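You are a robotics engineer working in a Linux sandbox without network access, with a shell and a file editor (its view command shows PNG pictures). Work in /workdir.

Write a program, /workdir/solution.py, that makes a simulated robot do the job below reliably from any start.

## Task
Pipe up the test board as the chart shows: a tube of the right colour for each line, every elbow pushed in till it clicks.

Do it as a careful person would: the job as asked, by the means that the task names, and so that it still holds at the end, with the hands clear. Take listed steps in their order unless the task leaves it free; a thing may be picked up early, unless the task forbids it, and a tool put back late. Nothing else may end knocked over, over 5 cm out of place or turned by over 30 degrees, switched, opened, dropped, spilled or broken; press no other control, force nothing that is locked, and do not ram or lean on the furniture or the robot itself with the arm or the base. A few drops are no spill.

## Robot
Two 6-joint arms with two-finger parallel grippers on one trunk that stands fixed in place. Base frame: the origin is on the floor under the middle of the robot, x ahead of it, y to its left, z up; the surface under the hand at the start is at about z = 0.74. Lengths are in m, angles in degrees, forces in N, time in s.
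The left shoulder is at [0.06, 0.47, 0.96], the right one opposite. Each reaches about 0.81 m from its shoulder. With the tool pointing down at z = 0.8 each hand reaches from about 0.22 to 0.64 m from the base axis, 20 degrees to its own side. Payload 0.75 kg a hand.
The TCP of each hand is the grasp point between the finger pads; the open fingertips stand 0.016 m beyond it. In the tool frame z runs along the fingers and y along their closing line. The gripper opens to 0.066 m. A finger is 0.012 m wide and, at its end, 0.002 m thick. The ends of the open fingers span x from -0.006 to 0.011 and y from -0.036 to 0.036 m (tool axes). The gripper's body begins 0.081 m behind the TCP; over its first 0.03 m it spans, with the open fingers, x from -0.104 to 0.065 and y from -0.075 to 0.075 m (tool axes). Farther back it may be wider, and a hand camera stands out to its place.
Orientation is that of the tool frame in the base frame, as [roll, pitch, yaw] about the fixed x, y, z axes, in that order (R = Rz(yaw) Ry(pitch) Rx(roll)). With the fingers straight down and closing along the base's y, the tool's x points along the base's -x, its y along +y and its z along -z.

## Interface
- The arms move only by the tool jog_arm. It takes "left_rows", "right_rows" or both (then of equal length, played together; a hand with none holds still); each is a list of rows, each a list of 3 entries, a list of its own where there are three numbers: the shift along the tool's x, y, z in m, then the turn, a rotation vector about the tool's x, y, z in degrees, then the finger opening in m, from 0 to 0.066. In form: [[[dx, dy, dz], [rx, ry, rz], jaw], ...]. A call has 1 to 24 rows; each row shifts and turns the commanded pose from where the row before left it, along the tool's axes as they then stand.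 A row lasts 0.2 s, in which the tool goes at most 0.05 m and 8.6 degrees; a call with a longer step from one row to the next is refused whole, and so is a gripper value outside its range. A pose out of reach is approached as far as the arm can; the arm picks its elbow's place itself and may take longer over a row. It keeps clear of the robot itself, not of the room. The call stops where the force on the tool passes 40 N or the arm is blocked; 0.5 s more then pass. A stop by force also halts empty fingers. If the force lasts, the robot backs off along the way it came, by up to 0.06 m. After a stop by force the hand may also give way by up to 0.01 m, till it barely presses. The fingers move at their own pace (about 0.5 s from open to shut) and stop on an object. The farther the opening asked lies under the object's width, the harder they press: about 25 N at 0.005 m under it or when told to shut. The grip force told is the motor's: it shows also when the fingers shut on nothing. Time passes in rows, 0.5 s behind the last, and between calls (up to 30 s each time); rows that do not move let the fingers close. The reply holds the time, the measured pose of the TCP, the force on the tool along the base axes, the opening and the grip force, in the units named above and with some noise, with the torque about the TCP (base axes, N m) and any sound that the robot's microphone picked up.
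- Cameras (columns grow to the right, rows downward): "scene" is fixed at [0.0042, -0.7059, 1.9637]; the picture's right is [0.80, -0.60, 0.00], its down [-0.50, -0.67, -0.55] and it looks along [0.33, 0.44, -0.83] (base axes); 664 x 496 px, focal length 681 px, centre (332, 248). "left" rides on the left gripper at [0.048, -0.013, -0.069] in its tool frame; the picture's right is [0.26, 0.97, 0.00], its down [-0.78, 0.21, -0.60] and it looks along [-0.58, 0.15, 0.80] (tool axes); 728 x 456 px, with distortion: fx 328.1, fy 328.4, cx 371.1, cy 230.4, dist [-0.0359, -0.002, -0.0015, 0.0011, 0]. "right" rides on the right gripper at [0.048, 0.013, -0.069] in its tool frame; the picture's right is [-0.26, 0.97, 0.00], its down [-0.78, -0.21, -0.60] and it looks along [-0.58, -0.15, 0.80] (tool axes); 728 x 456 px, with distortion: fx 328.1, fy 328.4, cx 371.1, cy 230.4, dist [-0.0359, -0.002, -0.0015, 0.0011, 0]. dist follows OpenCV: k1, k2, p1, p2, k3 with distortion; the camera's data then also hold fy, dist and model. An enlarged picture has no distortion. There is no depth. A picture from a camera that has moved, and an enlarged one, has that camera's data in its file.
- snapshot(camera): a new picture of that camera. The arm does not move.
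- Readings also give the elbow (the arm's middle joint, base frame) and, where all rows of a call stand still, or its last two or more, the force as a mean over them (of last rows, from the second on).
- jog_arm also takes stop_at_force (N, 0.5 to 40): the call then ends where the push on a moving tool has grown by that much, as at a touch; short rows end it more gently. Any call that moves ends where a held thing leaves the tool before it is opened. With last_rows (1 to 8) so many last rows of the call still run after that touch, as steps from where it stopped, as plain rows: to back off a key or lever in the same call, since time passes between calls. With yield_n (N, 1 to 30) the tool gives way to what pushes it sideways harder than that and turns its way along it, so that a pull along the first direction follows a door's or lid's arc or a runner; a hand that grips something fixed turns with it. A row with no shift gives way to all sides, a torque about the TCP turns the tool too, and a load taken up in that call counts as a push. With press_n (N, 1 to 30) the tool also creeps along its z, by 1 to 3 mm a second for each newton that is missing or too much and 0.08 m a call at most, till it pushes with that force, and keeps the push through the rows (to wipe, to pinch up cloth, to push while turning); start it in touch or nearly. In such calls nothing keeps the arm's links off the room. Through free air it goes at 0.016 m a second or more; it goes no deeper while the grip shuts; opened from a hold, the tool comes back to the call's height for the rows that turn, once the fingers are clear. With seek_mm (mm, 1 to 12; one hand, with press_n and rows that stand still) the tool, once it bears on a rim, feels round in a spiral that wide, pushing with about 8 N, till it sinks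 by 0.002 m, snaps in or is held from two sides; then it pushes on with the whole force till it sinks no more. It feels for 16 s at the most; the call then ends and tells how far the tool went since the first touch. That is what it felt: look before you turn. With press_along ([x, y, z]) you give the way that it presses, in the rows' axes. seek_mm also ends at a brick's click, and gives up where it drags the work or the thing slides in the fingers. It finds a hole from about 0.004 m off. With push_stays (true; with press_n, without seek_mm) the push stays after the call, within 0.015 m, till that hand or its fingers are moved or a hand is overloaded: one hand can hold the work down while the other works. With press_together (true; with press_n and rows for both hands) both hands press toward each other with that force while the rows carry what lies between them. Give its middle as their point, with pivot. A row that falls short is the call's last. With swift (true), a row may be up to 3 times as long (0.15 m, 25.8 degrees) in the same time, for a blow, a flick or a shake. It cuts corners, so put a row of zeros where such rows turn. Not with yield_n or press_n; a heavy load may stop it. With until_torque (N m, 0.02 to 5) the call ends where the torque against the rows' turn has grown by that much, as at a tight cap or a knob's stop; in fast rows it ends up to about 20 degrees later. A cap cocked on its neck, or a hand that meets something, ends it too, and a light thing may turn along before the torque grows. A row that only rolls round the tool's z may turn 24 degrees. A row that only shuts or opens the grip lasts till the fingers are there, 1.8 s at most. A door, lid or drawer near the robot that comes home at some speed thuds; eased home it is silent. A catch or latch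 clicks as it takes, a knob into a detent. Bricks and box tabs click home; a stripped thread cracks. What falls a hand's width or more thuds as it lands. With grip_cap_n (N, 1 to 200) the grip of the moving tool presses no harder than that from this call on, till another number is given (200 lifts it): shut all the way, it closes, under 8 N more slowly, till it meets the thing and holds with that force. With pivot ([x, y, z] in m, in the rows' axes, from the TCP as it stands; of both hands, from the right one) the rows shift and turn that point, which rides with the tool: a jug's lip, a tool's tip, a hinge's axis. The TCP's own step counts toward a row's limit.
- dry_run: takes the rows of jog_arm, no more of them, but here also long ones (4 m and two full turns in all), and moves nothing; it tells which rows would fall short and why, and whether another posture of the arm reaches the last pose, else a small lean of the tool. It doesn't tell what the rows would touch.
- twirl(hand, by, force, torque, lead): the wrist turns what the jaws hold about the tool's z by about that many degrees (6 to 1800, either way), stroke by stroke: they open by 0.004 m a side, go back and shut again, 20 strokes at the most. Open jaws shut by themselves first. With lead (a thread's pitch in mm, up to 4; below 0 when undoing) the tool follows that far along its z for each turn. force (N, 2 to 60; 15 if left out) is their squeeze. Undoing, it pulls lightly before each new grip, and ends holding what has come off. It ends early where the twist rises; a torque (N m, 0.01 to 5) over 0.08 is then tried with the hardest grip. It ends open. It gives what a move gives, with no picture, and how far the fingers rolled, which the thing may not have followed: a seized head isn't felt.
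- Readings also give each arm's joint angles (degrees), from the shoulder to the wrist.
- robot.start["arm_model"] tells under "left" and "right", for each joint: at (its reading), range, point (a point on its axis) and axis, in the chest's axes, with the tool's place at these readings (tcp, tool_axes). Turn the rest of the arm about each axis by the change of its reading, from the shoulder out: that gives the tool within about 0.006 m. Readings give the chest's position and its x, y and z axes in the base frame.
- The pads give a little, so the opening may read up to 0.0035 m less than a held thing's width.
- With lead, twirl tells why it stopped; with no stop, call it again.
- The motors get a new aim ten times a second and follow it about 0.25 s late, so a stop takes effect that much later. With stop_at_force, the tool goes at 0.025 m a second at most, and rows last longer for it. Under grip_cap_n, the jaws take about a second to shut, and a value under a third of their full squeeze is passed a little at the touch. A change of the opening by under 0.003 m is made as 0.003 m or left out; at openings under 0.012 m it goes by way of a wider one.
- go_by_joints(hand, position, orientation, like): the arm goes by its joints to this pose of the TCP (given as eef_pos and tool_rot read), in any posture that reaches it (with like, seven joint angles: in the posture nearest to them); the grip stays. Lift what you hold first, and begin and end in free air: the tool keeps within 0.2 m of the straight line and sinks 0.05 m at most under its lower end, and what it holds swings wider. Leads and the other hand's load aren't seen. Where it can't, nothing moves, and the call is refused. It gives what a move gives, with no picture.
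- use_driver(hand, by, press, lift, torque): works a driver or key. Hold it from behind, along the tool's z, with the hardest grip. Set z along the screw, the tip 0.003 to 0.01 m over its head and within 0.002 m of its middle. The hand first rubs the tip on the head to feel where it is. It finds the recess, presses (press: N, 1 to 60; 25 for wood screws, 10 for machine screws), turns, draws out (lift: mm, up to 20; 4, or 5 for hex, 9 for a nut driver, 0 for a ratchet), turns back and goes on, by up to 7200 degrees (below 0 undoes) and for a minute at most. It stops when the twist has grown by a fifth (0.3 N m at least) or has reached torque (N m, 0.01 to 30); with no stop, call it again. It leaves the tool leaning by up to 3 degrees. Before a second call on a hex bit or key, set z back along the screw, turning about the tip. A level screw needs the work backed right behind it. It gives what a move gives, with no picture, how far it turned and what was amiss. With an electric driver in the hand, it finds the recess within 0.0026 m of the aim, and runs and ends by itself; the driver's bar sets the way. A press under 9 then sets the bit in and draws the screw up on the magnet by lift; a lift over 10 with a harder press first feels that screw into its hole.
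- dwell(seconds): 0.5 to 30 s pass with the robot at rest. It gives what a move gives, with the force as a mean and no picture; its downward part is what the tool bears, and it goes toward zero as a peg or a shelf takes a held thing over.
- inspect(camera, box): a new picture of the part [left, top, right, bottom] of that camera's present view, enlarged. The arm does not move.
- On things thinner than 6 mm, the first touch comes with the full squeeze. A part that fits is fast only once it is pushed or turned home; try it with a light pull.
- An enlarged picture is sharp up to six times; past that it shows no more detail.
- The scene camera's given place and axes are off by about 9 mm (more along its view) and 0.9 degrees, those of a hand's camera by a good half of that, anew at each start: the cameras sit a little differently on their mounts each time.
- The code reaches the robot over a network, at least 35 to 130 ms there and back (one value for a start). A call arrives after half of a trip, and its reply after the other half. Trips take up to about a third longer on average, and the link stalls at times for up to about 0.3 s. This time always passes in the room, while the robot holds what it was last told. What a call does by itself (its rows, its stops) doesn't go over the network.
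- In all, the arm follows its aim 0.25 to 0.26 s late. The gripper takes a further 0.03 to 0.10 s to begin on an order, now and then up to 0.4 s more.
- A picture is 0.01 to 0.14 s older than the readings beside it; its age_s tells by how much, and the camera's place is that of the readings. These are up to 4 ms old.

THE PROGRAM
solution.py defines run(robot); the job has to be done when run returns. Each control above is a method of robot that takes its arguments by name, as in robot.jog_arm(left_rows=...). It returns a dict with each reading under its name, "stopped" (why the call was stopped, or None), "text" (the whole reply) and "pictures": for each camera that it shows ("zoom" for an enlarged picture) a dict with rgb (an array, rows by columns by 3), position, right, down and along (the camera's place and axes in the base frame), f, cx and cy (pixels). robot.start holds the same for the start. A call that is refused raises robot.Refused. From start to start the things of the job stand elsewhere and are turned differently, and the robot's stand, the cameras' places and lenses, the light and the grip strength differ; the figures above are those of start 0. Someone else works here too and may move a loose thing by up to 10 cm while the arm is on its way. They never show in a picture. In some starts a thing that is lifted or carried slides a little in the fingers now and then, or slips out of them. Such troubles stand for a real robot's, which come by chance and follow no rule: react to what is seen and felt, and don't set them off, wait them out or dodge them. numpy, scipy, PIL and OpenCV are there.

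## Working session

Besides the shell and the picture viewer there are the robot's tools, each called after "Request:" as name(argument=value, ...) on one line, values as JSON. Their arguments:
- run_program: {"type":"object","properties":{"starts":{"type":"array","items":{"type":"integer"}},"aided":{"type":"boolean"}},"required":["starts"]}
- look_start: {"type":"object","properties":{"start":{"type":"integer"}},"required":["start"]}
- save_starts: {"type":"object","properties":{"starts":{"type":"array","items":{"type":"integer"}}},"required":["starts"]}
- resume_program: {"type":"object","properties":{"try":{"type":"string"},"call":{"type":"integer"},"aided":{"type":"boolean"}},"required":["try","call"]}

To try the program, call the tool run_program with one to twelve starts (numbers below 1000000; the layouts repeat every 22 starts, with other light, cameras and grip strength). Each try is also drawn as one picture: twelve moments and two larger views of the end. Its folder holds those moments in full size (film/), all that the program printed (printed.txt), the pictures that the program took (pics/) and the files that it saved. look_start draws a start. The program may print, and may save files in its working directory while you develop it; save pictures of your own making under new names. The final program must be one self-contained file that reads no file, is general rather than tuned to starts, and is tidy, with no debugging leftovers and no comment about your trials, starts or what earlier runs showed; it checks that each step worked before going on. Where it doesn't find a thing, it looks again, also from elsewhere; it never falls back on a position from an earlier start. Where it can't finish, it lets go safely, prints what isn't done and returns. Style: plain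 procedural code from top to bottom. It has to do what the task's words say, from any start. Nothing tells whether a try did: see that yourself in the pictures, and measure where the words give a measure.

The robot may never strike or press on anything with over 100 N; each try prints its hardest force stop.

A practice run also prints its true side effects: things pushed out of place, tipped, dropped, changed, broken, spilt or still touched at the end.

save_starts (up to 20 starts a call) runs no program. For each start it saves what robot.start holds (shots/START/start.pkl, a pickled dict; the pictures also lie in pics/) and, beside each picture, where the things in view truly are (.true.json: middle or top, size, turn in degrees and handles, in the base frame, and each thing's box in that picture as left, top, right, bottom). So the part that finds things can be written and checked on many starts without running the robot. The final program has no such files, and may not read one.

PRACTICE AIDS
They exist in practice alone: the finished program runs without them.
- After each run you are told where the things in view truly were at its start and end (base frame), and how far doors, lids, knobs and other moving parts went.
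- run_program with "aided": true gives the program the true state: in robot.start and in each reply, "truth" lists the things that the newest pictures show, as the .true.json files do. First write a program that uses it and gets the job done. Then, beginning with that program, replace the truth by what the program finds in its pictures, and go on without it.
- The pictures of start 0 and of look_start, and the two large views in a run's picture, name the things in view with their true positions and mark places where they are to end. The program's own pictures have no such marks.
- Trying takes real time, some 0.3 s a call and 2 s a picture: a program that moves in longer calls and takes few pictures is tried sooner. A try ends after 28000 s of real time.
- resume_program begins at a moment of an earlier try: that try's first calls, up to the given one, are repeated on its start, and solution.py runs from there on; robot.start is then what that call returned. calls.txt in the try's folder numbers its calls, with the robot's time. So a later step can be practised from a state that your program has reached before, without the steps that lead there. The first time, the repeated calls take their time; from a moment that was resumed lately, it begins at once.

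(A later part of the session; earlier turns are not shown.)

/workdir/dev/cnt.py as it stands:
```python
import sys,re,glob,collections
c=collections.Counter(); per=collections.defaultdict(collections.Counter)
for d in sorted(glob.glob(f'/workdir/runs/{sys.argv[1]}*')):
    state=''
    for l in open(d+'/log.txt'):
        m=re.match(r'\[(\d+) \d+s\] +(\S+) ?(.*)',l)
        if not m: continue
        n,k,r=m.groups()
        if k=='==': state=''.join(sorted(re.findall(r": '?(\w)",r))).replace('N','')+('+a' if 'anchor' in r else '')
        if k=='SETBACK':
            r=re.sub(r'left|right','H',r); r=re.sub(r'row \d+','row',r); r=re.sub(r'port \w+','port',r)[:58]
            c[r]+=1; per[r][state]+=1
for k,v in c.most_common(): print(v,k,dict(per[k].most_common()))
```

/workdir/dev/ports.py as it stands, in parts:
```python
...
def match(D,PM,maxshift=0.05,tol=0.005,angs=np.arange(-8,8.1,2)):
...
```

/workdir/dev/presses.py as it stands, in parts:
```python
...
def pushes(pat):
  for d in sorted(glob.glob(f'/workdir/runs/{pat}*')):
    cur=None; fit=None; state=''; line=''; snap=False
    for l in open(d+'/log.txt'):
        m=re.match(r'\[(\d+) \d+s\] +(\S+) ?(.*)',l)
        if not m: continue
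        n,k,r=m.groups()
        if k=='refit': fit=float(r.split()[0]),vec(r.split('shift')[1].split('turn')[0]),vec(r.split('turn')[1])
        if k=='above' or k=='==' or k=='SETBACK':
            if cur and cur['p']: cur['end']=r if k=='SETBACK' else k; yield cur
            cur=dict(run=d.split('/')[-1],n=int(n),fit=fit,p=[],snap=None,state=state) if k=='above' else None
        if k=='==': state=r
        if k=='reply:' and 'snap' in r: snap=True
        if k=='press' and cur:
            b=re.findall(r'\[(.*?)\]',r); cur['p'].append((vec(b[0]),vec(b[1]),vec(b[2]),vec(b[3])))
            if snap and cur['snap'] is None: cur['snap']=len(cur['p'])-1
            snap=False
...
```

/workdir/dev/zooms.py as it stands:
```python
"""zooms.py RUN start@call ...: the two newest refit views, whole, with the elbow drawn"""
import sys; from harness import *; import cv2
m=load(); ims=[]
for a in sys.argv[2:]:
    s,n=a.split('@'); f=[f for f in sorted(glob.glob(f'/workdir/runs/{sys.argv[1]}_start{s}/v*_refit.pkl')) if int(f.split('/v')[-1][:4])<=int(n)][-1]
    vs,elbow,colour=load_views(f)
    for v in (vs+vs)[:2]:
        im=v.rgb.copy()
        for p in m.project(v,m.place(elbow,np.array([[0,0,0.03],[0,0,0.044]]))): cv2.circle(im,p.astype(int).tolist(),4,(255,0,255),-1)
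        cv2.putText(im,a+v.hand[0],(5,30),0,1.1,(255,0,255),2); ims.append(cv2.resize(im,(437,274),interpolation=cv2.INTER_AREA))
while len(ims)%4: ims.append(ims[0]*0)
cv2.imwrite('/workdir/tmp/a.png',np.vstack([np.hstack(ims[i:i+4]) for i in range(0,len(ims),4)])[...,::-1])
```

Request:
run_program(starts=[23,24,25,26,28,29,37,38,39,40,114,115], aided=true)

```text
start 23: the program ran to its end; ended at 2804 s after 1612 calls; force stops 0; side effects: tb blue1 a is still touched; picture: runs/037_start23/film.png
truly, at the start (base frame, m): blue air tube middle [0.482, 0.238, 0.757]; blue elbow middle [0.388, 0.217, 0.754], turned -129.0 degrees; blue elbow middle [0.485, 0.264, 0.747], turned 73.0 degrees; blue air tube middle [0.439, -0.252, 0.744]; blue elbow middle [0.38, -0.297, 0.747], turned -112.0 degrees; blue elbow middle [0.499, -0.204, 0.747], turned 43.0 degrees; blue air tube middle [0.459, 0.359, 0.757]; blue elbow middle [0.423, 0.397, 0.746], turned -18.0 degrees; blue elbow middle [0.508, 0.383, 0.747], turned -13.0 degrees; yellow air tube middle [0.342, 0.223, 0.751]; yellow elbow middle [0.285, 0.199, 0.749], turned 138.0 degrees; yellow elbow middle [0.462, 0.191, 0.746], turned 97.0 degrees; yellow air tube middle [0.36, -0.339, 0.743]; yellow elbow middle [0.276, -0.353, 0.747], turned -45.0 degrees; yellow elbow middle [0.482, -0.316, 0.746], turned -152.0 degrees; red air tube middle [0.464, 0.282, 0.748]
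truly, at the end (base frame, m): blue air tube middle [0.461, 0.013, 0.791]; blue elbow middle [0.44, 0.12, 0.778], turned 164.0 degrees; blue elbow middle [0.458, -0.034, 0.778], turned -99.0 degrees; blue air tube middle [0.38, 0.064, 0.798]; blue elbow middle [0.362, 0.005, 0.818], turned -86.0 degrees; blue elbow middle [0.39, 0.128, 0.777], turned -71.0 degrees; blue air tube middle [0.468, 0.103, 0.79]; blue elbow middle [0.38, 0.068, 0.778], turned -76.0 degrees; blue elbow middle [0.499, 0.12, 0.778], turned 175.0 degrees; yellow air tube middle [0.46, -0.023, 0.792]; yellow elbow middle [0.528, -0.082, 0.778], turned -15.0 degrees; yellow elbow middle [0.381, -0.007, 0.778], turned -81.0 degrees; yellow air tube middle [0.43, -0.001, 0.778]; yellow elbow middle [0.448, 0.062, 0.778], turned 135.0 degrees; yellow elbow middle [0.38, 0.028, 0.778], turned -106.0 degrees; red air tube middle [0.442, 0.003, 0.784]
ended by SystemError('dev stop')
filled 13 mishaps 0 calls 1612 real 3718

start 24: the program ran to its end; ended at 2779 s after 1602 calls; force stops 3, the hardest at 40 N; side effects: tb blue2 b is still touched; picture: runs/037_start24/film.png
truly, at the start (base frame, m): blue air tube middle [0.43, 0.203, 0.751]; blue elbow middle [0.378, 0.173, 0.746], turned -151.0 degrees; blue elbow middle [0.489, 0.214, 0.747], turned -160.0 degrees; blue air tube middle [0.375, -0.302, 0.753]; blue elbow middle [0.256, -0.32, 0.748], turned -168.0 degrees; blue elbow middle [0.458, -0.329, 0.748], turned -112.0 degrees; blue air tube middle [0.431, 0.357, 0.745]; blue elbow middle [0.329, 0.361, 0.747], turned 130.0 degrees; blue elbow middle [0.533, 0.392, 0.747], turned -37.0 degrees; yellow air tube middle [0.379, 0.119, 0.747]; yellow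 elbow middle [0.305, 0.068, 0.756], turned -97.0 degrees; yellow elbow middle [0.481, 0.173, 0.746], turned -120.0 degrees; yellow air tube middle [0.503, -0.365, 0.755]; yellow elbow middle [0.416, -0.391, 0.746], turned 130.0 degrees; yellow elbow middle [0.631, -0.351, 0.748], turned -26.0 degrees; red air tube middle [0.523, 0.254, 0.755]
truly, at the end (base frame, m): blue air tube middle [0.43, 0.203, 0.751]; blue elbow middle [0.378, 0.173, 0.746], turned -151.0 degrees; blue elbow middle [0.489, 0.214, 0.747], turned -160.0 degrees; blue air tube middle [0.474, 0.017, 0.788]; blue elbow middle [0.448, 0.079, 0.778], turned -64.0 degrees; blue elbow middle [0.459, -0.082, 0.777], turned -84.0 degrees; blue air tube middle [0.446, -0.064, 0.815]; blue elbow middle [0.38, 0.015, 0.778], turned -104.0 degrees; blue elbow middle [0.442, -0.127, 0.846], turned 78.0 degrees; yellow air tube middle [0.428, -0.038, 0.786]; yellow elbow middle [0.456, 0.011, 0.778], turned -145.0 degrees; yellow elbow middle [0.379, -0.024, 0.778], turned -127.0 degrees; yellow air tube middle [0.503, -0.365, 0.755]; yellow elbow middle [0.416, -0.391, 0.746], turned 130.0 degrees; yellow elbow middle [0.631, -0.351, 0.748], turned -26.0 degrees; red air tube middle [0.45, -0.059, 0.792]
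ended by SystemError('dev stop')
filled 9 mishaps 0 calls 1602 real 3724

start 25: the program ran to its end; ended at 3093 s after 1635 calls; force stops 0; side effects: tb yellow3 a is still touched; tb yellow3 b is still touched; picture: runs/037_start25/film.png
truly, at the start (base frame, m): blue air tube middle [0.366, 0.219, 0.754]; blue elbow middle [0.267, 0.232, 0.753], turned -97.0 degrees; blue elbow middle [0.495, 0.209, 0.746], turned 166.0 degrees; blue air tube middle [0.64, -0.257, 0.743]; blue elbow middle [0.588, -0.142, 0.746], turned -179.0 degrees; blue elbow middle [0.624, -0.33, 0.747], turned 141.0 degrees; blue air tube middle [0.632, 0.353, 0.747]; blue elbow middle [0.513, 0.352, 0.747], turned 127.0 degrees; blue elbow middle [0.675, 0.383, 0.748], turned 177.0 degrees; yellow air tube middle [0.391, 0.128, 0.744]; yellow elbow middle [0.284, 0.112, 0.746], turned -151.0 degrees; yellow elbow middle [0.491, 0.158, 0.746], turned -92.0 degrees; yellow air tube middle [0.402, -0.384, 0.755]; yellow elbow middle [0.353, -0.372, 0.746], turned 150.0 degrees; yellow elbow middle [0.525, -0.387, 0.746], turned -180.0 degrees; red air tube middle [0.462, 0.323, 0.751]
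truly, at the end (base frame, m): blue air tube middle [0.468, -0.002, 0.782]; blue elbow middle [0.458, -0.083, 0.778], turned -87.0 degrees; blue elbow middle [0.446, 0.072, 0.78], turned -133.0 degrees; blue air tube middle [0.442, 0.036, 0.792]; blue elbow middle [0.499, 0.07, 0.778], turned 175.0 degrees; blue elbow middle [0.38, 0.019, 0.778], turned -69.0 degrees; blue air tube middle [0.632, 0.353, 0.747]; blue elbow middle [0.513, 0.352, 0.747], turned 126.0 degrees; blue elbow middle [0.675, 0.383, 0.748], turned 177.0 degrees; yellow air tube middle [0.394, 0.04, 1.092]; yellow elbow middle [0.399, 0.05, 0.983], turned -172.0 degrees; yellow elbow middle [0.387, 0.015, 1.204], turned -177.0 degrees; yellow air tube middle [0.445, -0.058, 0.779]; yellow elbow middle [0.455, 0.01, 0.777], turned -152.0 degrees; yellow elbow middle [0.379, -0.023, 0.778], turned -120.0 degrees; red air tube middle [0.463, -0.049, 0.807]
ended by SystemError('dev stop')
filled 10 mishaps 0 calls 1635 real 3487

start 26: the program ran to its end; ended at 2933 s after 1639 calls; force stops 9, the hardest at 63 N; side effects: tb blue0 a is still touched; tb blue0 b is still touched; picture: runs/037_start26/film.png
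truly, at the start (base frame, m): blue air tube middle [0.566, 0.196, 0.756]; blue elbow middle [0.442, 0.225, 0.748], turned 109.0 degrees; blue elbow middle [0.694, 0.177, 0.746], turned 120.0 degrees; blue air tube middle [0.373, -0.321, 0.752]; blue elbow middle [0.253, -0.322, 0.747], turned -76.0 degrees; blue elbow middle [0.499, -0.318, 0.748], turned 76.0 degrees; blue air tube middle [0.446, 0.309, 0.744]; blue elbow middle [0.373, 0.275, 0.746], turned 115.0 degrees; blue elbow middle [0.493, 0.296, 0.747], turned -140.0 degrees; yellow air tube middle [0.467, 0.135, 0.746]; yellow elbow middle [0.355, 0.172, 0.747], turned 74.0 degrees; yellow elbow middle [0.589, 0.09, 0.747], turned -53.0 degrees; yellow air tube middle [0.399, -0.419, 0.743]; yellow elbow middle [0.288, -0.411, 0.747], turned 88.0 degrees; yellow elbow middle [0.49, -0.366, 0.746], turned -92.0 degrees; red air tube middle [0.379, 0.282, 0.756]
truly, at the end (base frame, m): blue air tube middle [0.464, -0.036, 1.111]; blue elbow middle [0.483, -0.018, 1.226], turned 54.0 degrees; blue elbow middle [0.463, -0.047, 0.982], turned 128.0 degrees; blue air tube middle [0.471, 0.011, 0.787]; blue elbow middle [0.458, -0.081, 0.778], turned -71.0 degrees; blue elbow middle [0.448, 0.079, 0.778], turned -63.0 degrees; blue air tube middle [0.446, 0.309, 0.744]; blue elbow middle [0.373, 0.275, 0.746], turned 115.0 degrees; blue elbow middle [0.493, 0.295, 0.747], turned 171.0 degrees; yellow air tube middle [0.476, -0.066, 0.8]; yellow elbow middle [0.38, -0.059, 0.777], turned -101.0 degrees; yellow elbow middle [0.527, -0.132, 0.778], turned -9.0 degrees; yellow air tube middle [0.461, -0.024, 0.78]; yellow elbow middle [0.457, 0.012, 0.778], turned -134.0 degrees; yellow elbow middle [0.379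, -0.024, 0.778], turned -127.0 degrees; red air tube middle [0.476, -0.055, 0.816]
ended by SystemError('dev stop')
filled 10 mishaps 0 calls 1639 real 3700

start 28: the program ran to its end; ended at 2971 s after 1610 calls; force stops 3, the hardest at 40 N; side effects: tb blue1 is still touched; picture: runs/037_start28/film.png
truly, at the start (base frame, m): blue air tube middle [0.574, 0.23, 0.768]; blue elbow middle [0.461, 0.228, 0.746], turned -8.0 degrees; blue elbow middle [0.604, 0.217, 0.746], turned -25.0 degrees; blue air tube middle [0.502, -0.3, 0.753]; blue elbow middle [0.375, -0.324, 0.746], turned -158.0 degrees; blue elbow middle [0.631, -0.285, 0.76], turned -95.0 degrees; blue air tube middle [0.436, 0.41, 0.743]; blue elbow middle [0.313, 0.386, 0.746], turned 21.0 degrees; blue elbow middle [0.54, 0.388, 0.747], turned -124.0 degrees; yellow air tube middle [0.451, 0.157, 0.743]; yellow elbow middle [0.39, 0.146, 0.749], turned -43.0 degrees; yellow elbow middle [0.48, 0.144, 0.746], turned -102.0 degrees; yellow air tube middle [0.377, -0.371, 0.743]; yellow elbow middle [0.284, -0.411, 0.749], turned 167.0 degrees; red air tube middle [0.574, 0.356, 0.75]; red elbow middle [0.463, 0.377, 0.746], turned -129.0 degrees
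truly, at the end (base frame, m): blue air tube middle [0.477, 0.003, 0.79]; blue elbow middle [0.448, 0.078, 0.778], turned -67.0 degrees; blue elbow middle [0.458, -0.082, 0.778], turned -83.0 degrees; blue air tube middle [0.458, 0.014, 0.824]; blue elbow middle [0.379, 0.013, 0.778], turned -125.0 degrees; blue elbow middle [0.473, 0.05, 0.798], turned 141.0 degrees; blue air tube middle [0.436, 0.41, 0.743]; blue elbow middle [0.313, 0.386, 0.746], turned 21.0 degrees; blue elbow middle [0.54, 0.388, 0.747], turned -125.0 degrees; yellow air tube middle [0.451, 0.157, 0.743]; yellow elbow middle [0.39, 0.146, 0.749], turned -43.0 degrees; yellow elbow middle [0.48, 0.144, 0.746], turned -102.0 degrees; yellow air tube middle [0.415, -0.027, 0.808]; yellow elbow middle [0.456, 0.01, 0.778], turned -149.0 degrees; yellow elbow middle [0.38, -0.022, 0.778], turned -107.0 degrees; red air tube middle [0.45, -0.035, 0.792]
ended by SystemError('dev stop')
filled 9 mishaps 0 calls 1610 real 3337

start 29: the program ran to its end; ended at 2479 s after 1379 calls; force stops 1, the hardest at 40 N; side effects: none; picture: runs/037_start29/film.png
truly, at the start (base frame, m): blue air tube middle [0.465, 0.164, 0.749]; blue elbow middle [0.426, 0.127, 0.746], turned 165.0 degrees; blue elbow middle [0.536, 0.165, 0.747], turned -138.0 degrees; blue air tube middle [0.412, -0.343, 0.756]; blue elbow middle [0.287, -0.331, 0.749], turned 98.0 degrees; blue elbow middle [0.541, -0.338, 0.747], turned 92.0 degrees; blue air tube middle [0.58, 0.341, 0.743]; blue elbow middle [0.456, 0.329, 0.746], turned -106.0 degrees; blue elbow middle [0.678, 0.354, 0.748], turned -21.0 degrees; yellow air tube middle [0.501, 0.1, 0.744]; yellow elbow middle [0.41, 0.088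, 0.746], turned 112.0 degrees; yellow elbow middle [0.607, 0.068, 0.754], turned 70.0 degrees; yellow air tube middle [0.507, -0.412, 0.753]; yellow elbow middle [0.414, -0.43, 0.747], turned 109.0 degrees; yellow elbow middle [0.616, -0.395, 0.765], turned 90.0 degrees; red air tube middle [0.504, 0.247, 0.76]
truly, at the end (base frame, m): blue air tube middle [0.515, 0.021, 0.797]; blue elbow middle [0.439, 0.029, 0.778], turned -57.0 degrees; blue elbow middle [0.574, -0.029, 0.778], turned -27.0 degrees; blue air tube middle [0.522, -0.038, 0.789]; blue elbow middle [0.497, 0.029, 0.778], turned -55.0 degrees; blue elbow middle [0.508, -0.133, 0.778], turned -89.0 degrees; blue air tube middle [0.502, 0.009, 0.797]; blue elbow middle [0.428, -0.038, 0.778], turned -136.0 degrees; blue elbow middle [0.554, 0.021, 0.778], turned -139.0 degrees; yellow air tube middle [0.521, -0.122, 0.812]; yellow elbow middle [0.43, -0.109, 0.778], turned -98.0 degrees; yellow elbow middle [0.578, -0.182, 0.777], turned -21.0 degrees; yellow air tube middle [0.514, -0.099, 0.784]; yellow elbow middle [0.429, -0.074, 0.778], turned -124.0 degrees; yellow elbow middle [0.506, -0.039, 0.777], turned -146.0 degrees; red air tube middle [0.522, -0.12, 0.815]
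filled 14 mishaps 0 calls 1379 real 3046

start 37: the program ran to its end; ended at 2786 s after 1601 calls; force stops 0; side effects: tb green6 a is still touched; tb green6 b is still touched; picture: runs/037_start37/film.png
truly, at the start (base frame, m): blue air tube middle [0.603, 0.256, 0.744]; blue elbow middle [0.592, 0.383, 0.747], turned -172.0 degrees; blue elbow middle [0.625, 0.202, 0.746], turned -151.0 degrees; blue air tube middle [0.441, -0.285, 0.765]; blue elbow middle [0.406, -0.289, 0.747], turned 170.0 degrees; blue elbow middle [0.486, -0.301, 0.753], turned -121.0 degrees; blue air tube middle [0.602, 0.361, 0.752]; blue elbow middle [0.488, 0.305, 0.746], turned 28.0 degrees; blue elbow middle [0.687, 0.369, 0.746], turned 48.0 degrees; yellow air tube middle [0.357, 0.21, 0.754]; yellow elbow middle [0.252, 0.169, 0.747], turned -119.0 degrees; yellow elbow middle [0.486, 0.215, 0.746], turned 133.0 degrees; yellow air tube middle [0.473, -0.325, 0.75]; yellow elbow middle [0.444, -0.397, 0.747], turned -95.0 degrees; yellow elbow middle [0.566, -0.345, 0.765], turned 90.0 degrees; red air tube middle [0.582, 0.327, 0.747]
truly, at the end (base frame, m): blue air tube middle [0.464, 0.056, 0.805]; blue elbow middle [0.385, 0.082, 0.778], turned -12.0 degrees; blue elbow middle [0.525, 0.021, 0.778], turned -30.0 degrees; blue air tube middle [0.469, 0.013, 0.801]; blue elbow middle [0.38, 0.015, 0.778], turned -102.0 degrees; blue elbow middle [0.499, 0.07, 0.778], turned 176.0 degrees; blue air tube middle [0.481, -0.002, 0.794]; blue elbow middle [0.447, 0.079, 0.778], turned -60.0 degrees; blue elbow middle [0.458, -0.083, 0.777], turned -88.0 degrees; yellow air tube middle [0.458, -0.044, 0.778]; yellow elbow middle [0.455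, 0.011, 0.778], turned -148.0 degrees; yellow elbow middle [0.379, -0.023, 0.778], turned -124.0 degrees; yellow air tube middle [0.474, -0.069, 0.788]; yellow elbow middle [0.38, -0.06, 0.777], turned -110.0 degrees; yellow elbow middle [0.528, -0.132, 0.778], turned -16.0 degrees; red air tube middle [0.439, -0.04, 0.794]
ended by SystemError('dev stop')
filled 12 mishaps 1 calls 1601 real 3640

start 38: the program ran to its end; ended at 2918 s after 1610 calls; force stops 5, the hardest at 40 N; side effects: tb yellow3 is still touched; picture: runs/037_start38/film.png
truly, at the start (base frame, m): blue air tube middle [0.365, 0.242, 0.76]; blue elbow middle [0.258, 0.211, 0.746], turned -3.0 degrees; blue elbow middle [0.488, 0.254, 0.746], turned 172.0 degrees; blue air tube middle [0.381, -0.296, 0.752]; blue elbow middle [0.261, -0.314, 0.747], turned 141.0 degrees; blue elbow middle [0.484, -0.305, 0.746], turned 54.0 degrees; blue air tube middle [0.382, 0.275, 0.764]; blue elbow middle [0.373, 0.27, 0.746], turned 148.0 degrees; blue elbow middle [0.482, 0.289, 0.746], turned -151.0 degrees; yellow air tube middle [0.368, 0.173, 0.75]; yellow elbow middle [0.279, 0.123, 0.747], turned -93.0 degrees; yellow elbow middle [0.48, 0.168, 0.746], turned 92.0 degrees; yellow air tube middle [0.354, -0.342, 0.753]; yellow elbow middle [0.278, -0.397, 0.747], turned -87.0 degrees; yellow elbow middle [0.477, -0.357, 0.746], turned 132.0 degrees; red air tube middle [0.57, 0.27, 0.757]
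truly, at the end (base frame, m): blue air tube middle [0.474, 0.07, 0.809]; blue elbow middle [0.387, 0.081, 0.778], turned -33.0 degrees; blue elbow middle [0.525, 0.021, 0.778], turned -33.0 degrees; blue air tube middle [0.463, 0.026, 0.799]; blue elbow middle [0.499, 0.07, 0.777], turned 171.0 degrees; blue elbow middle [0.38, 0.016, 0.778], turned -90.0 degrees; blue air tube middle [0.379, 0.275, 0.764]; blue elbow middle [0.372, 0.271, 0.746], turned 135.0 degrees; blue elbow middle [0.478, 0.286, 0.746], turned -152.0 degrees; yellow air tube middle [0.274, 0.129, 0.997]; yellow elbow middle [0.267, 0.129, 0.891], turned -94.0 degrees; yellow elbow middle [0.341, 0.138, 1.041], turned -86.0 degrees; yellow air tube middle [0.425, -0.033, 0.794]; yellow elbow middle [0.458, 0.014, 0.778], turned -112.0 degrees; yellow elbow middle [0.379, -0.023, 0.778], turned -124.0 degrees; red air tube middle [0.453, -0.048, 0.813]
ended by SystemError('dev stop')
filled 10 mishaps 0 calls 1610 real 3459

start 39: the program ran to its end; ended at 2858 s after 1605 calls; force stops 0; side effects: tb blue0 a is still touched; picture: runs/037_start39/film.png
truly, at the start (base frame, m): blue air tube middle [0.47, 0.238, 0.775]; blue elbow middle [0.44, 0.233, 0.746], turned -30.0 degrees; blue elbow middle [0.528, 0.251, 0.746], turned -180.0 degrees; blue air tube middle [0.458, -0.289, 0.744]; blue elbow middle [0.458, -0.327, 0.746], turned 174.0 degrees; blue elbow middle [0.565, -0.251, 0.746], turned -172.0 degrees; blue air tube middle [0.459, 0.372, 0.744]; blue elbow middle [0.404, 0.336, 0.747], turned -109.0 degrees; blue elbow middle [0.576, 0.403, 0.747], turned -48.0 degrees; yellow air tube middle [0.505, 0.223, 0.746]; yellow elbow middle [0.434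, 0.189, 0.747], turned -73.0 degrees; yellow elbow middle [0.609, 0.185, 0.747], turned -85.0 degrees; yellow air tube middle [0.417, -0.304, 0.756]; yellow elbow middle [0.294, -0.327, 0.747], turned -170.0 degrees; yellow elbow middle [0.53, -0.329, 0.746], turned 80.0 degrees; red air tube middle [0.404, 0.319, 0.757]
truly, at the end (base frame, m): blue air tube middle [0.402, 0.147, 0.847]; blue elbow middle [0.329, 0.177, 0.944], turned -23.0 degrees; blue elbow middle [0.439, 0.129, 0.778], turned -58.0 degrees; blue air tube middle [0.507, 0.019, 0.792]; blue elbow middle [0.491, 0.12, 0.777], turned 171.0 degrees; blue elbow middle [0.508, -0.035, 0.778], turned -110.0 degrees; blue air tube middle [0.529, 0.088, 0.776]; blue elbow middle [0.55, 0.12, 0.778], turned -180.0 degrees; blue elbow middle [0.43, 0.068, 0.778], turned -76.0 degrees; yellow air tube middle [0.504, 0.224, 0.745]; yellow elbow middle [0.434, 0.19, 0.746], turned 112.0 degrees; yellow elbow middle [0.609, 0.185, 0.747], turned -84.0 degrees; yellow air tube middle [0.491, 0.043, 0.796]; yellow elbow middle [0.507, 0.061, 0.777], turned -134.0 degrees; yellow elbow middle [0.43, 0.029, 0.778], turned -98.0 degrees; red air tube middle [0.504, 0.006, 0.787]
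ended by SystemError('dev stop')
filled 11 mishaps 0 calls 1605 real 3515

start 40: the program ran to its end; ended at 2744 s after 1604 calls; force stops 1, the hardest at 40 N; side effects: tb blue2 b is still touched; picture: runs/037_start40/film.png
truly, at the start (base frame, m): blue air tube middle [0.365, 0.255, 0.755]; blue elbow middle [0.251, 0.212, 0.747], turned -144.0 degrees; blue elbow middle [0.489, 0.268, 0.746], turned 107.0 degrees; blue air tube middle [0.488, -0.325, 0.762]; blue elbow middle [0.386, -0.332, 0.746], turned 14.0 degrees; blue elbow middle [0.493, -0.31, 0.746], turned -43.0 degrees; blue air tube middle [0.561, 0.332, 0.755]; blue elbow middle [0.513, 0.308, 0.746], turned -156.0 degrees; blue elbow middle [0.664, 0.38, 0.746], turned 135.0 degrees; yellow air tube middle [0.366, 0.139, 0.744]; yellow elbow middle [0.291, 0.089, 0.746], turned 133.0 degrees; yellow elbow middle [0.487, 0.183, 0.746], turned 78.0 degrees; yellow air tube middle [0.381, -0.407, 0.747]; yellow elbow middle [0.285, -0.395, 0.747], turned -142.0 degrees; yellow elbow middle [0.482, -0.366, 0.746], turned -148.0 degrees; red air tube middle [0.589, 0.35, 0.744]
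truly, at the end (base frame, m): blue air tube middle [0.428, 0.023, 0.797]; blue elbow middle [0.499, 0.07, 0.778], turned 176.0 degrees; blue elbow middle [0.38, 0.015, 0.778], turned -100.0 degrees; blue air tube middle [0.474, 0.01, 0.78]; blue elbow middle [0.447, 0.079, 0.778], turned -60.0 degrees; blue elbow middle [0.458, -0.082, 0.778], turned -84.0 degrees; blue air tube middle [0.494, 0.012, 1.087]; blue elbow middle [0.5, -0.012, 0.996], turned 177.0 degrees; blue elbow middle [0.473, 0.033, 1.116], turned 76.0 degrees; yellow air tube middle [0.426, -0.047, 0.781]; yellow elbow middle [0.456, 0.011, 0.778], turned -145.0 degrees; yellow elbow middle [0.379, -0.023, 0.778], turned -123.0 degrees; yellow air tube middle [0.483, -0.065, 0.792]; yellow elbow middle [0.528, -0.132, 0.778], turned -20.0 degrees; yellow elbow middle [0.38, -0.059, 0.778], turned -96.0 degrees; red air tube middle [0.589, 0.35, 0.744]
ended by SystemError('dev stop')
filled 10 mishaps 0 calls 1604 real 3359

start 114: the program ran to its end; ended at 2963 s after 1627 calls; force stops 1, the hardest at 40 N; side effects: tb green6 a is still touched; tb green6 b is still touched; picture: runs/037_start114/film.png
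truly, at the start (base frame, m): blue air tube middle [0.566, 0.196, 0.756]; blue elbow middle [0.442, 0.225, 0.748], turned 109.0 degrees; blue elbow middle [0.694, 0.177, 0.746], turned 120.0 degrees; blue air tube middle [0.373, -0.321, 0.752]; blue elbow middle [0.253, -0.322, 0.747], turned -76.0 degrees; blue elbow middle [0.499, -0.318, 0.748], turned 76.0 degrees; blue air tube middle [0.446, 0.309, 0.744]; blue elbow middle [0.373, 0.275, 0.746], turned 115.0 degrees; blue elbow middle [0.493, 0.296, 0.747], turned -140.0 degrees; yellow air tube middle [0.467, 0.135, 0.746]; yellow elbow middle [0.355, 0.172, 0.747], turned 74.0 degrees; yellow elbow middle [0.589, 0.09, 0.747], turned -53.0 degrees; yellow air tube middle [0.399, -0.419, 0.743]; yellow elbow middle [0.288, -0.411, 0.747], turned 88.0 degrees; yellow elbow middle [0.49, -0.366, 0.746], turned -92.0 degrees; red air tube middle [0.379, 0.282, 0.756]
truly, at the end (base frame, m): blue air tube middle [0.566, 0.195, 0.756]; blue elbow middle [0.443, 0.221, 0.748], turned 92.0 degrees; blue elbow middle [0.694, 0.177, 0.746], turned 113.0 degrees; blue air tube middle [0.433, 0.011, 0.799]; blue elbow middle [0.446, -0.083, 0.778], turned 94.0 degrees; blue elbow middle [0.446, 0.08, 0.778], turned -41.0 degrees; blue air tube middle [0.446, 0.309, 0.744]; blue elbow middle [0.373, 0.275, 0.746], turned 115.0 degrees; blue elbow middle [0.493, 0.296, 0.747], turned -140.0 degrees; yellow air tube middle [0.473, -0.082, 0.793]; yellow elbow middle [0.379, -0.061, 0.778], turned -123.0 degrees; yellow elbow middle [0.527, -0.132, 0.778], turned -13.0 degrees; yellow air tube middle [0.46, -0.044, 0.796]; yellow elbow middle [0.456, 0.011, 0.778], turned -145.0 degrees; yellow elbow middle [0.379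, -0.023, 0.778], turned -124.0 degrees; red air tube middle [0.379, 0.282, 0.756]
ended by SystemError('dev stop')
filled 6 mishaps 0 calls 1627 real 3673

start 115: the program ran to its end; ended at 2968 s after 1650 calls; force stops 0; side effects: tb blue0 b is still touched; tb blue0 is still touched; picture: runs/037_start115/film.png
truly, at the start (base frame, m): blue air tube middle [0.334, 0.198, 0.746]; blue elbow middle [0.255, 0.213, 0.746], turned -99.0 degrees; blue elbow middle [0.424, 0.248, 0.747], turned -62.0 degrees; blue air tube middle [0.525, -0.388, 0.75]; blue elbow middle [0.41, -0.374, 0.749], turned -75.0 degrees; blue elbow middle [0.604, -0.326, 0.747], turned 58.0 degrees; blue air tube middle [0.437, 0.339, 0.759]; blue elbow middle [0.375, 0.277, 0.746], turned 96.0 degrees; blue elbow middle [0.487, 0.303, 0.746], turned 43.0 degrees; yellow air tube middle [0.366, 0.142, 0.743]; yellow elbow middle [0.277, 0.114, 0.748], turned 152.0 degrees; yellow elbow middle [0.481, 0.169, 0.746], turned 93.0 degrees; yellow air tube middle [0.434, -0.375, 0.746]; yellow elbow middle [0.365, -0.386, 0.746], turned 99.0 degrees; yellow elbow middle [0.51, -0.367, 0.746], turned -83.0 degrees; red air tube middle [0.438, 0.265, 0.766]
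truly, at the end (base frame, m): blue air tube middle [0.338, 0.092, 1.119]; blue elbow middle [0.338, 0.084, 0.996], turned -14.0 degrees; blue elbow middle [0.351, 0.105, 1.166], turned -49.0 degrees; blue air tube middle [0.473, 0.016, 0.802]; blue elbow middle [0.499, 0.07, 0.778], turned 176.0 degrees; blue elbow middle [0.38, 0.015, 0.778], turned -96.0 degrees; blue air tube middle [0.46, 0.015, 0.79]; blue elbow middle [0.447, 0.079, 0.778], turned -56.0 degrees; blue elbow middle [0.458, -0.082, 0.778], turned -77.0 degrees; yellow air tube middle [0.458, -0.006, 0.793]; yellow elbow middle [0.458, 0.014, 0.778], turned -111.0 degrees; yellow elbow middle [0.379, -0.024, 0.778], turned -132.0 degrees; yellow air tube middle [0.466, -0.084, 0.782]; yellow elbow middle [0.528, -0.132, 0.777], turned -15.0 degrees; yellow elbow middle [0.38, -0.061, 0.777], turned -113.0 degrees; red air tube middle [0.288, -0.032, 0.755]
ended by SystemError('dev stop')
filled 8 mishaps 0 calls 1650 real 3281
```

```bash
cd /workdir; python3 dev/short.py 037; python3 dev/cnt.py 037
```

```text
037_start23 / r:g[DOWN,B]l@125 +x2 / r:y[OUT,X]l@268 +x2 / l:b[P,2]l@437 +x2 / l:b[IN,1]l@628 +x2 / l:r[A,UP]r@828 NOCLICKx3@950 +x2 / l:y[AUX,C]r@1173 +x2 / r:b[3,G]l@1348 slip@1484 missEx2@1525 + !!SystemError: dev stop@
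037_start24 / l:y[OUT,X]l@144 +x2 / r:b[2,P]r@322 +x2 / r:g[B,DOWN]r@527 +x2 / l:r[A,UP]r@702 NOCLICKx2@830 slip@969 FORCEx2@1063 NOCLICKx2@1086 FORCE@1249 + / l:r[A,UP]r@1369 + / l:b[IN,1]l@1488 + !!SystemError: dev stop@
037_start25 / r:y[OUT,X]l@125 moved@168 +x2 / r:g[B,DOWN]r@289 +x2 / l:b[2,P]r@465 +x2 / l:r[A,UP]r@626 + slip@752 / l:r[A,UP]r@785 + / r:b[IN,1]l@942 missE@1047 NOCLICK@1146 +x2 / l:y[AUX,C]r@1260 missT@1271 / l:y[AUX,C]r@1304 missT@1315 / l:y[AUX,C]r@1349 missT@1361 / l:y[AUX,C]r@1395 missT@1406 / l:y[AUX,C]r@1439 missT@1449 / l:y[AUX,C]r@1484 missT@1494 / l:y[AUX,C]r@1529 !!SystemError: dev stop@
037_start26 / r:y[OUT,X]l@124 +x2 / r:b[2,P]r@263 +x2 / r:g[B,DOWN]r@434 +x2 / l:r[A,UP]r@604 left@682 slip@684 FORCE@780 slip@782 FORCEx6@787 slip@804 / l:y[AUX,C]r@840 notakex2@894 +x2 / r:r[A,UP]r@1142 FORCE@1157 / l:r[A,UP]r@1193 FORCE@1211 / l:r[A,UP]rx2@1243 +x2 / l:b[IN,1]l@1517 !!SystemError: dev stop@
037_start28 / r:y[OUT,X]l@124 +x2 / r:g[B,DOWN]r@309 +x2 / l:b[2,P]r@478 +x2 / l:r[A,UP]r@667 +x2 / r:b[IN,1]l@819 + reachx6@963 / l:b[3,G]r@1028 missT@1040 / r:y[AUX,C]r@1074 FORCE@1089 / r:b[3,G]r@1123 missT@1135 / r:b[3,G]r@1169 missT@1180 / r:b[3,G]r@1215 missT@1227 / l:b[3,G]r@1261 missT@1272 / l:b[3,G]r@1307 FORCE@1322 / l:b[3,G]r@1357 missT@1369 / r:b[IN,1]l@1404 FORCE@1415 / l:b[IN,1]l@1450 reachx6@1539 / l:b[IN,1]l@1600 !!SystemError: dev stop@
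037_start29 / r:y[OUT,X]lx2@126 FORCE@262 +x2 / r:b[2,P]r@354 +x2 / r:g[B,DOWN]r@512 +x2 / l:r[A,UP]r@684 +x2 / l:b[IN,1]l@840 +x2 / l:b[3,G]r@1017 +x2 / l:y[AUX,C]r@1203 +x2
037_start37 / l:y[OUT,X]l@140 +x2 / l:r[A,UP]r@294 +x2 / l:b[2,P]r@422 +x2 / r:b[IN,1]l@619 +x2 / l:b[3,G]r@803 missE@944 NOCLICKx3@1043 +x2 / r:y[AUX,C]rx2@1263 +x2 / r:g[B,DOWN]r@1473 NOCLICK@1601 !!SystemError: dev stop@
037_start38 / r:y[OUT,X]l@125 +x2 / r:g[B,DOWN]r@332 +x2 / r:b[2,P]r@514 NOCLICKx3@637 FORCEx2@734 reach@776 / l:b[IN,1]lx2@813 FORCE@967 +x2 / l:b[3,G]r@1084 FORCE@1102 / r:b[3,G]r@1135 the tube is no longe@1141 / l:b[3,G]r@1175 FORCE@1192 / r:b[3,G]r@1226 the tube is no longe@1232 / l:r[A,UP]r@1285 +x2 / l:b[3,G]r@1415 +x2 / l:y[AUX,C]r@1598 !!SystemError: dev stop@
037_start39 / r:y[OUT,X]l@125 + badgripx3@242 notake@254 badgripx2@258 / r:y[OUT,X]l@304 notakex6@328 / r:y[AUX,C]r@460 LOST@486 / r:y[OUT,X]l@520 notakex2@544 LOST@585 notakex3@598 / r:y[OUT,X]l@663 notake@688 + / r:g[DOWN,B]l@827 +x2 / r:b[P,2]l@977 +x2 / l:r[A,UP]r@1123 +x2 / l:b[IN,1]l@1324 +x2 / l:b[3,G]l@1474 + !!SystemError: dev stop@
037_start40 / l:y[OUT,X]l@143 +x2 / l:b[2,P]r@305 moved@352 notake@426 left@459 slip@461 / r:b[2,P]r@495 the tube is no longe@501 / r:b[2,P]r@534 the tube is no longe@540 / r:b[2,P]r@592 +x2 / r:g[B,DOWN]r@806 FORCE@921 +x2 / r:y[AUX,C]r@994 +x2 / l:b[IN,1]l@1164 +x2 / l:b[3,G]r@1328 the elbow does not hx2@1431 !!SystemError: dev stop@
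037_start114 / r:y[OUT,X]l@123 + #halfa@252 slip@257 / l:y[OUT,X]lx2@291 + / l:y[AUX,C]r@451 #long@463 moved@554 +x2 / r:b[2,P]r@720 FORCE@763 + #downa@844 / l:b[2,P]r@882 notakex5@931 LOST@1094 / l:b[2,P]r@1132 notake@1168 LOST@1240 notakex3@1266 + / r:g[B,DOWN]r@1475 #drop@1511 slip@1516 / r:g[B,DOWN]r@1549 !!SystemError: dev stop@
037_start115 / l:r[A,UP]r@144 / l:y[OUT,X]l@186 + #downa@294 / r:y[OUT,X]l@333 + / l:r[A,UP]rx2@430 #drop@520 slip@525 / l:b[2,P]r@578 +x2 / r:b[IN,1]l@755 + #dropa@871 slip@876 / l:b[IN,1]l@911 + / r:y[AUX,C]r@1050 + #half@1204 slip@1209 / r:y[AUX,C]rx2@1243 + / r:g[B,DOWN]r@1432 #down@1539 / l:b[3,G]r@1570 !!SystemError: dev stop@
25 no way to take the elbow was found {'t+a': 21, 't': 3, 's+a': 1}
23 stopped in row (H hand): the force on the tool passed its  {'bs': 9, '': 7, 'b': 6, 's': 1}
15 the elbow did not click into port {'bs': 15}
13 H hand out of reach, approached as far as the arm can {'b+a': 12, 'bs': 1}
12 the tube slipped out of the H hand {'b+a': 4, 'bs': 4, 's': 2, 'b': 2}
12 the fingers missed the tube {'': 11, '+a': 1}
5 the elbow is not in the fingers as it should be {'s+a': 5}
4 the elbow was not found {'t+a': 3, '+a': 1}
4 the fingers missed the elbow {'b': 4}
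4 the tube is no longer where it was {'': 4}
3 the elbow is not where it was {'t': 2, 's': 1}
2 stopped in row (H hand): the held thing H the tool; the co {'bs': 1, 's': 1}
2 the elbow does not hang as needed {'t': 2}
```

```bash
cd /workdir && python3 dev/presses.py 037 "c['snap'] is None" | cut -c1-150; dev/py dev/zooms.py 037 23@945 24@825 37@1038 38@632 25@1141 37@1596 26@775 40@915
```

```text
114 248 A 0.89 xy-0,0 s2 4.6 7.4 8.7
115 1199 A 0.83 xy0,1 s3 3.7 6.3 8.8
23 919 2 0.84 xy1,0 s1 2.7 7.4 8.5 9.3 10.1 8.5 9.4 9.9 8.5 8.6 8.7 8.3 8.7 9.6
23 961 2 0.72 xy0,-0 s2 3.7 7.9 9.2 10.0 10.1 8.2 8.2 8.3 7.6 7.9 7.9 7.8 7.9 8.4
23 1023 2 0.65 xy-0,-0 s1 2.6 5.7 8.2 8.7 9.0 8.6 9.0 9.6 8.9 9.1 10.1 9.0 9.6 10.0
24 796 2 0.87 xy1,-1 s1 2.7 7.0 9.4 9.4 11.5 10.1 10.9 11.5 10.5 10.9 11.0 11.0 11.2 11.5
24 860 2 0.91 xy-1,-1 s2 3.5 7.5 9.2 10.6 11.0 11.1 11.8 12.1 11.1 11.4 11.4 11.0 11.1 11.2
24 1046 2 0.61 xy-1,-1 s1 5.8 10.8 13.3 15.3 15.4 16.3
24 1145 2 0.93 xy-2,-1 s2 7.1 9.9 10.3 4.5 4.5
25 1114 2 0.60 xy0,-0 s1 2.3 6.3 8.9 10.0 12.5 10.9 11.0 11.1 10.8 10.9 11.0 10.5 10.9 11.6
28 947 A 0.90 xy-0,1 s1 4.1 8.8 11.9 14.3 15.1
28 1531 A 0.95 xy-1,3 s1 7.4 8.3 12.4
37 1007 2 0.79 xy-0,-0 s2 3.7 7.6 8.1 10.4 11.4 11.8 12.3 14.3 12.8 13.7 13.7 13.6 13.7 16.4
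37 1053 2 0.51 xy-0,-0 s1 2.5 3.4 8.7 8.8 9.1 8.8 8.8 12.2 11.2 11.2 12.1 11.3 11.2 11.5
37 1101 2 0.69 xy0,0 s2 3.6 7.5 9.2 10.3 10.6 10.5 11.0 11.6 10.6 10.7 11.6 11.9 12.4 12.3
37 1567 2 0.83 xy1,0 s3 4.3 6.9 9.2 10.4 10.6 10.9 11.1 12.3 10.3 10.2 10.6 10.2 11.1 11.3
38 603 2 0.55 xy0,-0 s2 3.8 7.0 8.6 10.1 10.5 9.9 10.2 10.2 10.3 10.3 10.4 10.3 10.7 10.7
```

View /workdir/tmp/a.png

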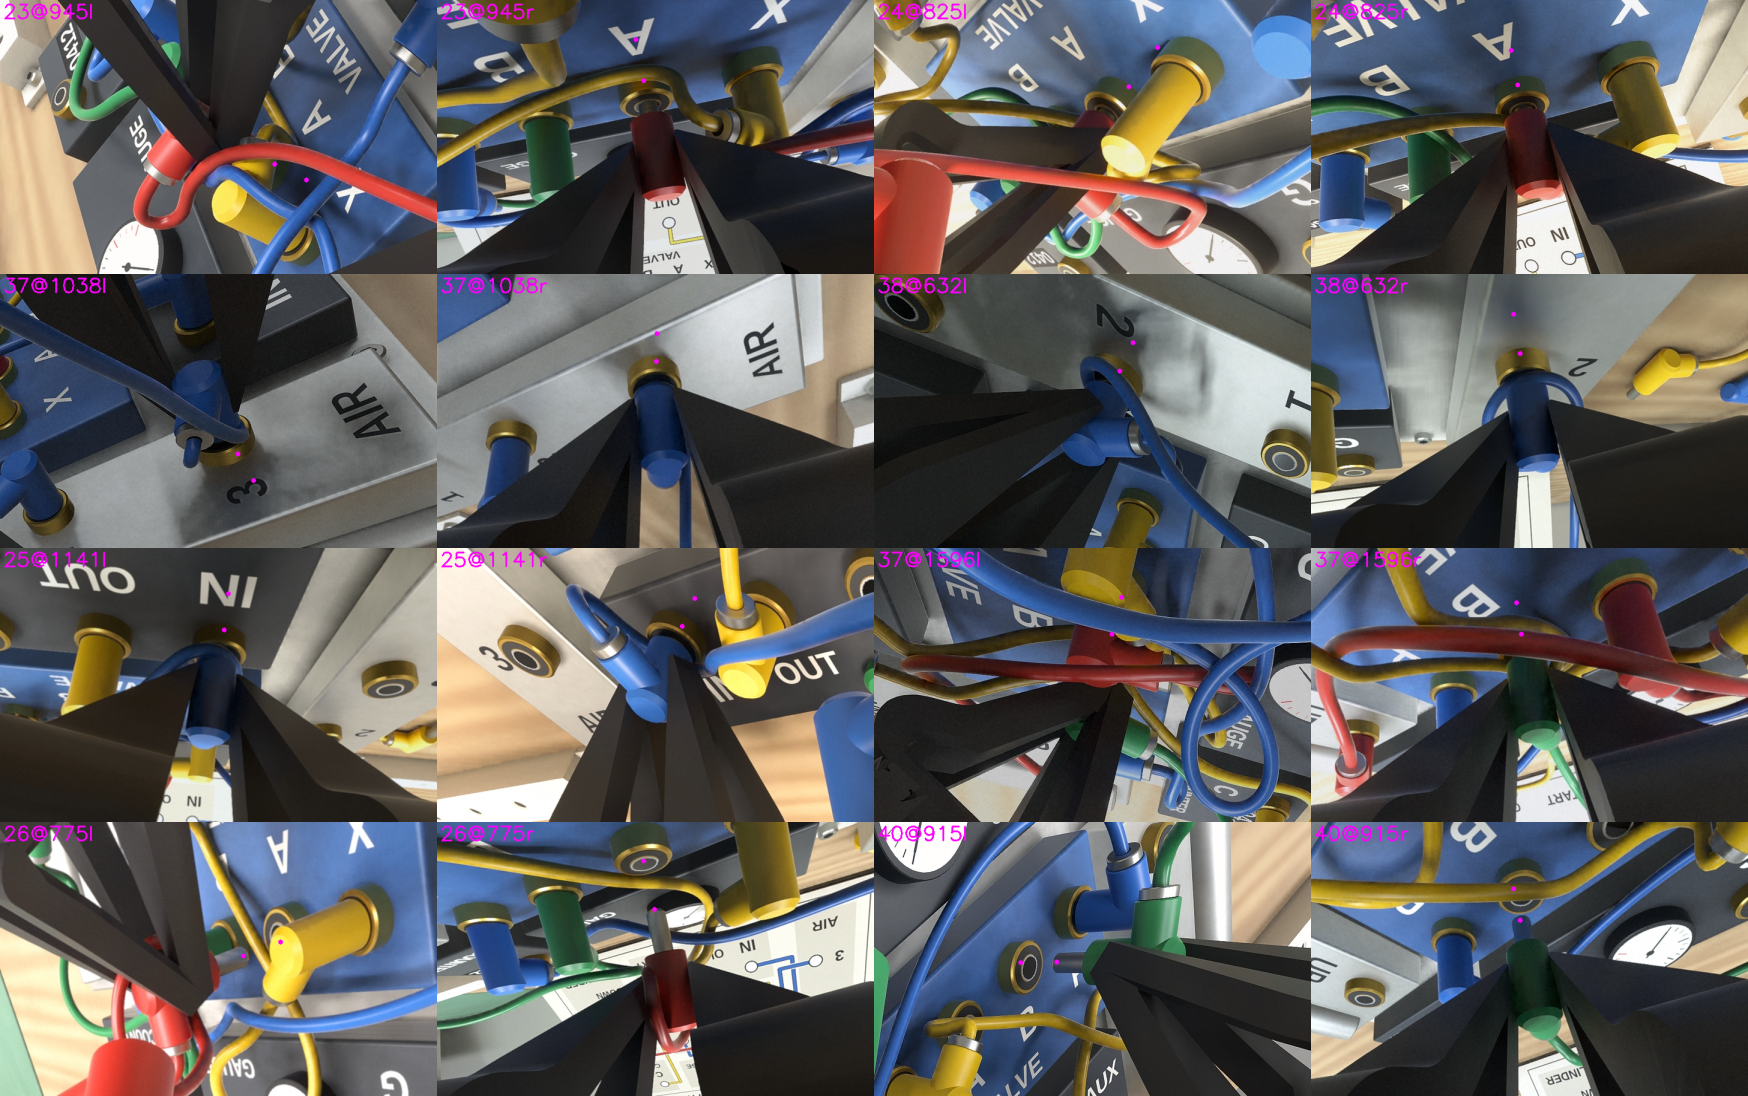

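```bash
cd /workdir && cat > dev/ctx.py <<'E'
"""ctx.py RUN start@call ... [-n lines]: the log lines before a call"""
import sys,re
N=8; args=sys.argv[2:]
if '-n' in args: i=args.index('-n'); N=int(args[i+1]); args=args[:i]
for a in args:
    s,n=a.split('@'); L=[]
    for l in open(f'/workdir/runs/{sys.argv[1]}_start{s}/log.txt'):
        m=re.match(r'\[(\d+) \d+s\] +(\S+) ?(.*)',l)
        if m and int(m[1])<=int(n) and m[2] not in('swing','ring') and not (m[2]=='reply:' and 'stopped' in m[3]):
            t=re.sub(r'-?\d+\.\d+',lambda x:'%.3g'%float(x[0]) if abs(float(x[0]))<1 else '%.1f'%float(x[0]),m[3]); t=re.sub(r' +',' ',t).replace('[ ','[').replace(' ]',']')
            L.append(f'{m[1]} {m[2]} {t}'[:118])
    if L and ' == ' in L[-1]: L.pop()
    print('---',a); print('\n'.join(L[-N:]))
E
python3 dev/ctx.py 037 26@780 40@921 38@734 38@967 24@1063 24@1249 29@262 114@763 -n 5; python3 dev/ctx.py 037 26@804 -n 14
```

```text
--- 26@780
771 brushed [1.6 -1.1 4.3]
775 above [0. 0. 0.] [0.765 -0.778 1.3]
776 press [0.765 -0.778 0.] [-0. -0. -3.] tip [0.496 0.411 -2.0] [-1.5, -4.6, 4.7]
777 press [0. 0. -2.0] [-0. -0. -4.5] tip [-0.0026 -0.296 -4.2] [-4.5, -11.2, 9.2]
780 SETBACK stopped in row 5 (right hand): the force on the tool passed its limit at 63 N (the readings are from after
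--- 40@921
907 == step {'left': 'stem', 'right': 'body'} 4
912 refit 0.847 shift [-1.3 -0.124 -1.4] turn [-0.846 -0.897 -0.162]
915 refit 0.893 shift [0.254 -0.143 0.393] turn [-1.0 0.238 0.339]
918 hover [-0.569 -0.354 3.2]
921 SETBACK stopped in row 21 (right hand): the force on the tool passed its limit at 40 N (the readings are from afte
--- 38@734
728 press [3.5 1.4 -12.0] [0. 0. 0.] tip [3.1 1.5 -12.4] [8.2, 12.7, -1.0]
729 press [3.1 1.5 -12.4] [0. 0. 5.] tip [3.1 1.6 -12.3] [11.4, 16.4, -8.7]
730 press [3.1 1.6 -12.3] [0. 0. 10.] tip [3.1 1.8 -8.9] [-8.7, -12.8, -11.4]
731 press [3.1 1.8 -8.9] [0. 0. 15.] tip [3.3 1.9 -8.3] [1.8, 4.6, -18.0]
734 SETBACK stopped in row 6 (right hand): the force on the tool passed its limit at 40 N (the readings are from after
--- 38@967
962 last 0.776 along -1.8 across 1.3 stem
963 settled 0.0009
964 opening 0.0055
964 == step {'left': 'body', 'right': 'stem'} 4
967 SETBACK stopped in row 9 (left hand): the force on the tool passed its limit at 40 N (the readings are from after 
--- 24@1063
1057 eased 0.0113 5.5
1058 regripped 0.0105 32.5
1060 refit 0.371 shift [-1.2 0.792 0.963] turn [0.469 -26.8 -8.1]
1060 righted 2 [-9.7 -1.3 -11.6] [-25.6 3.0]
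1063 SETBACK stopped in row 10 (right hand): the force on the tool passed its limit at 40 N (the readings are from aft
--- 24@1249
1237 press [2.2 0.0223 0.] [1.2 0.847 -4.5] tip [1.5 -0.576 0.372] [-5.4, -9.2, 12.6]
1238 press [1.5 -3.1 0.] [0.0013 -1.5 -4.5] tip [1.2 -1.4 0.734] [2.0, 7.4, -0.7]
1242 refit 0.923 shift [-0.205 -0.155 -0.133] turn [0.164 -8.6 -10.2]
1246 hover [0.37 2.4 11.6]
1249 SETBACK stopped in row 4 (right hand): the force on the tool passed its limit at 40 N (the readings are from afte
--- 29@262
257 last 0.956 along 0.765 across 0.839 stem
258 settled 0.0009
259 opening 0.0046
259 == step {'left': 'body', 'right': 'stem'} 0
262 SETBACK stopped in row 8 (left hand): the force on the tool passed its limit at 40 N (the readings are from after 
--- 114@763
754 opening 0.0046
756 == step {'left': 'stem', 'right': None} 4
760 refit 0.845 shift [0.294 0.462 0.0623] turn [0.134 -0.381 -0.808]
760 arranged 4212 2 0.598 taker z [0.697 0.412 -0.587] holder z [-0.0958 -0.659 -0.746]
763 SETBACK stopped in row 10 (left hand): the force on the tool passed its limit at 40 N (the readings are from after
--- 26@804
782 == step {'left': None, 'right': 'body'} 6
787 SETBACK stopped in row 3 (right hand): the force on the tool passed its limit at 43 N (the readings are from after
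787 == step {'left': None, 'right': 'body'} 6
790 SETBACK stopped in row 3 (right hand): the force on the tool passed its limit at 40 N (the readings are from after
790 == step {'left': None, 'right': 'body'} 6
793 SETBACK stopped in row 3 (right hand): the force on the tool passed its limit at 40 N (the readings are from after
793 == step {'left': None, 'right': 'body'} 6
796 SETBACK stopped in row 3 (right hand): the force on the tool passed its limit at 40 N (the readings are from after
796 == step {'left': None, 'right': 'body'} 6
799 SETBACK stopped in row 3 (right hand): the force on the tool passed its limit at 40 N (the readings are from after
799 == step {'left': None, 'right': 'body'} 6
802 SETBACK stopped in row 3 (right hand): the force on the tool passed its limit at 40 N (the readings are from after
802 == step {'left': None, 'right': 'body'} 6
804 SETBACK the tube slipped out of the right hand
```

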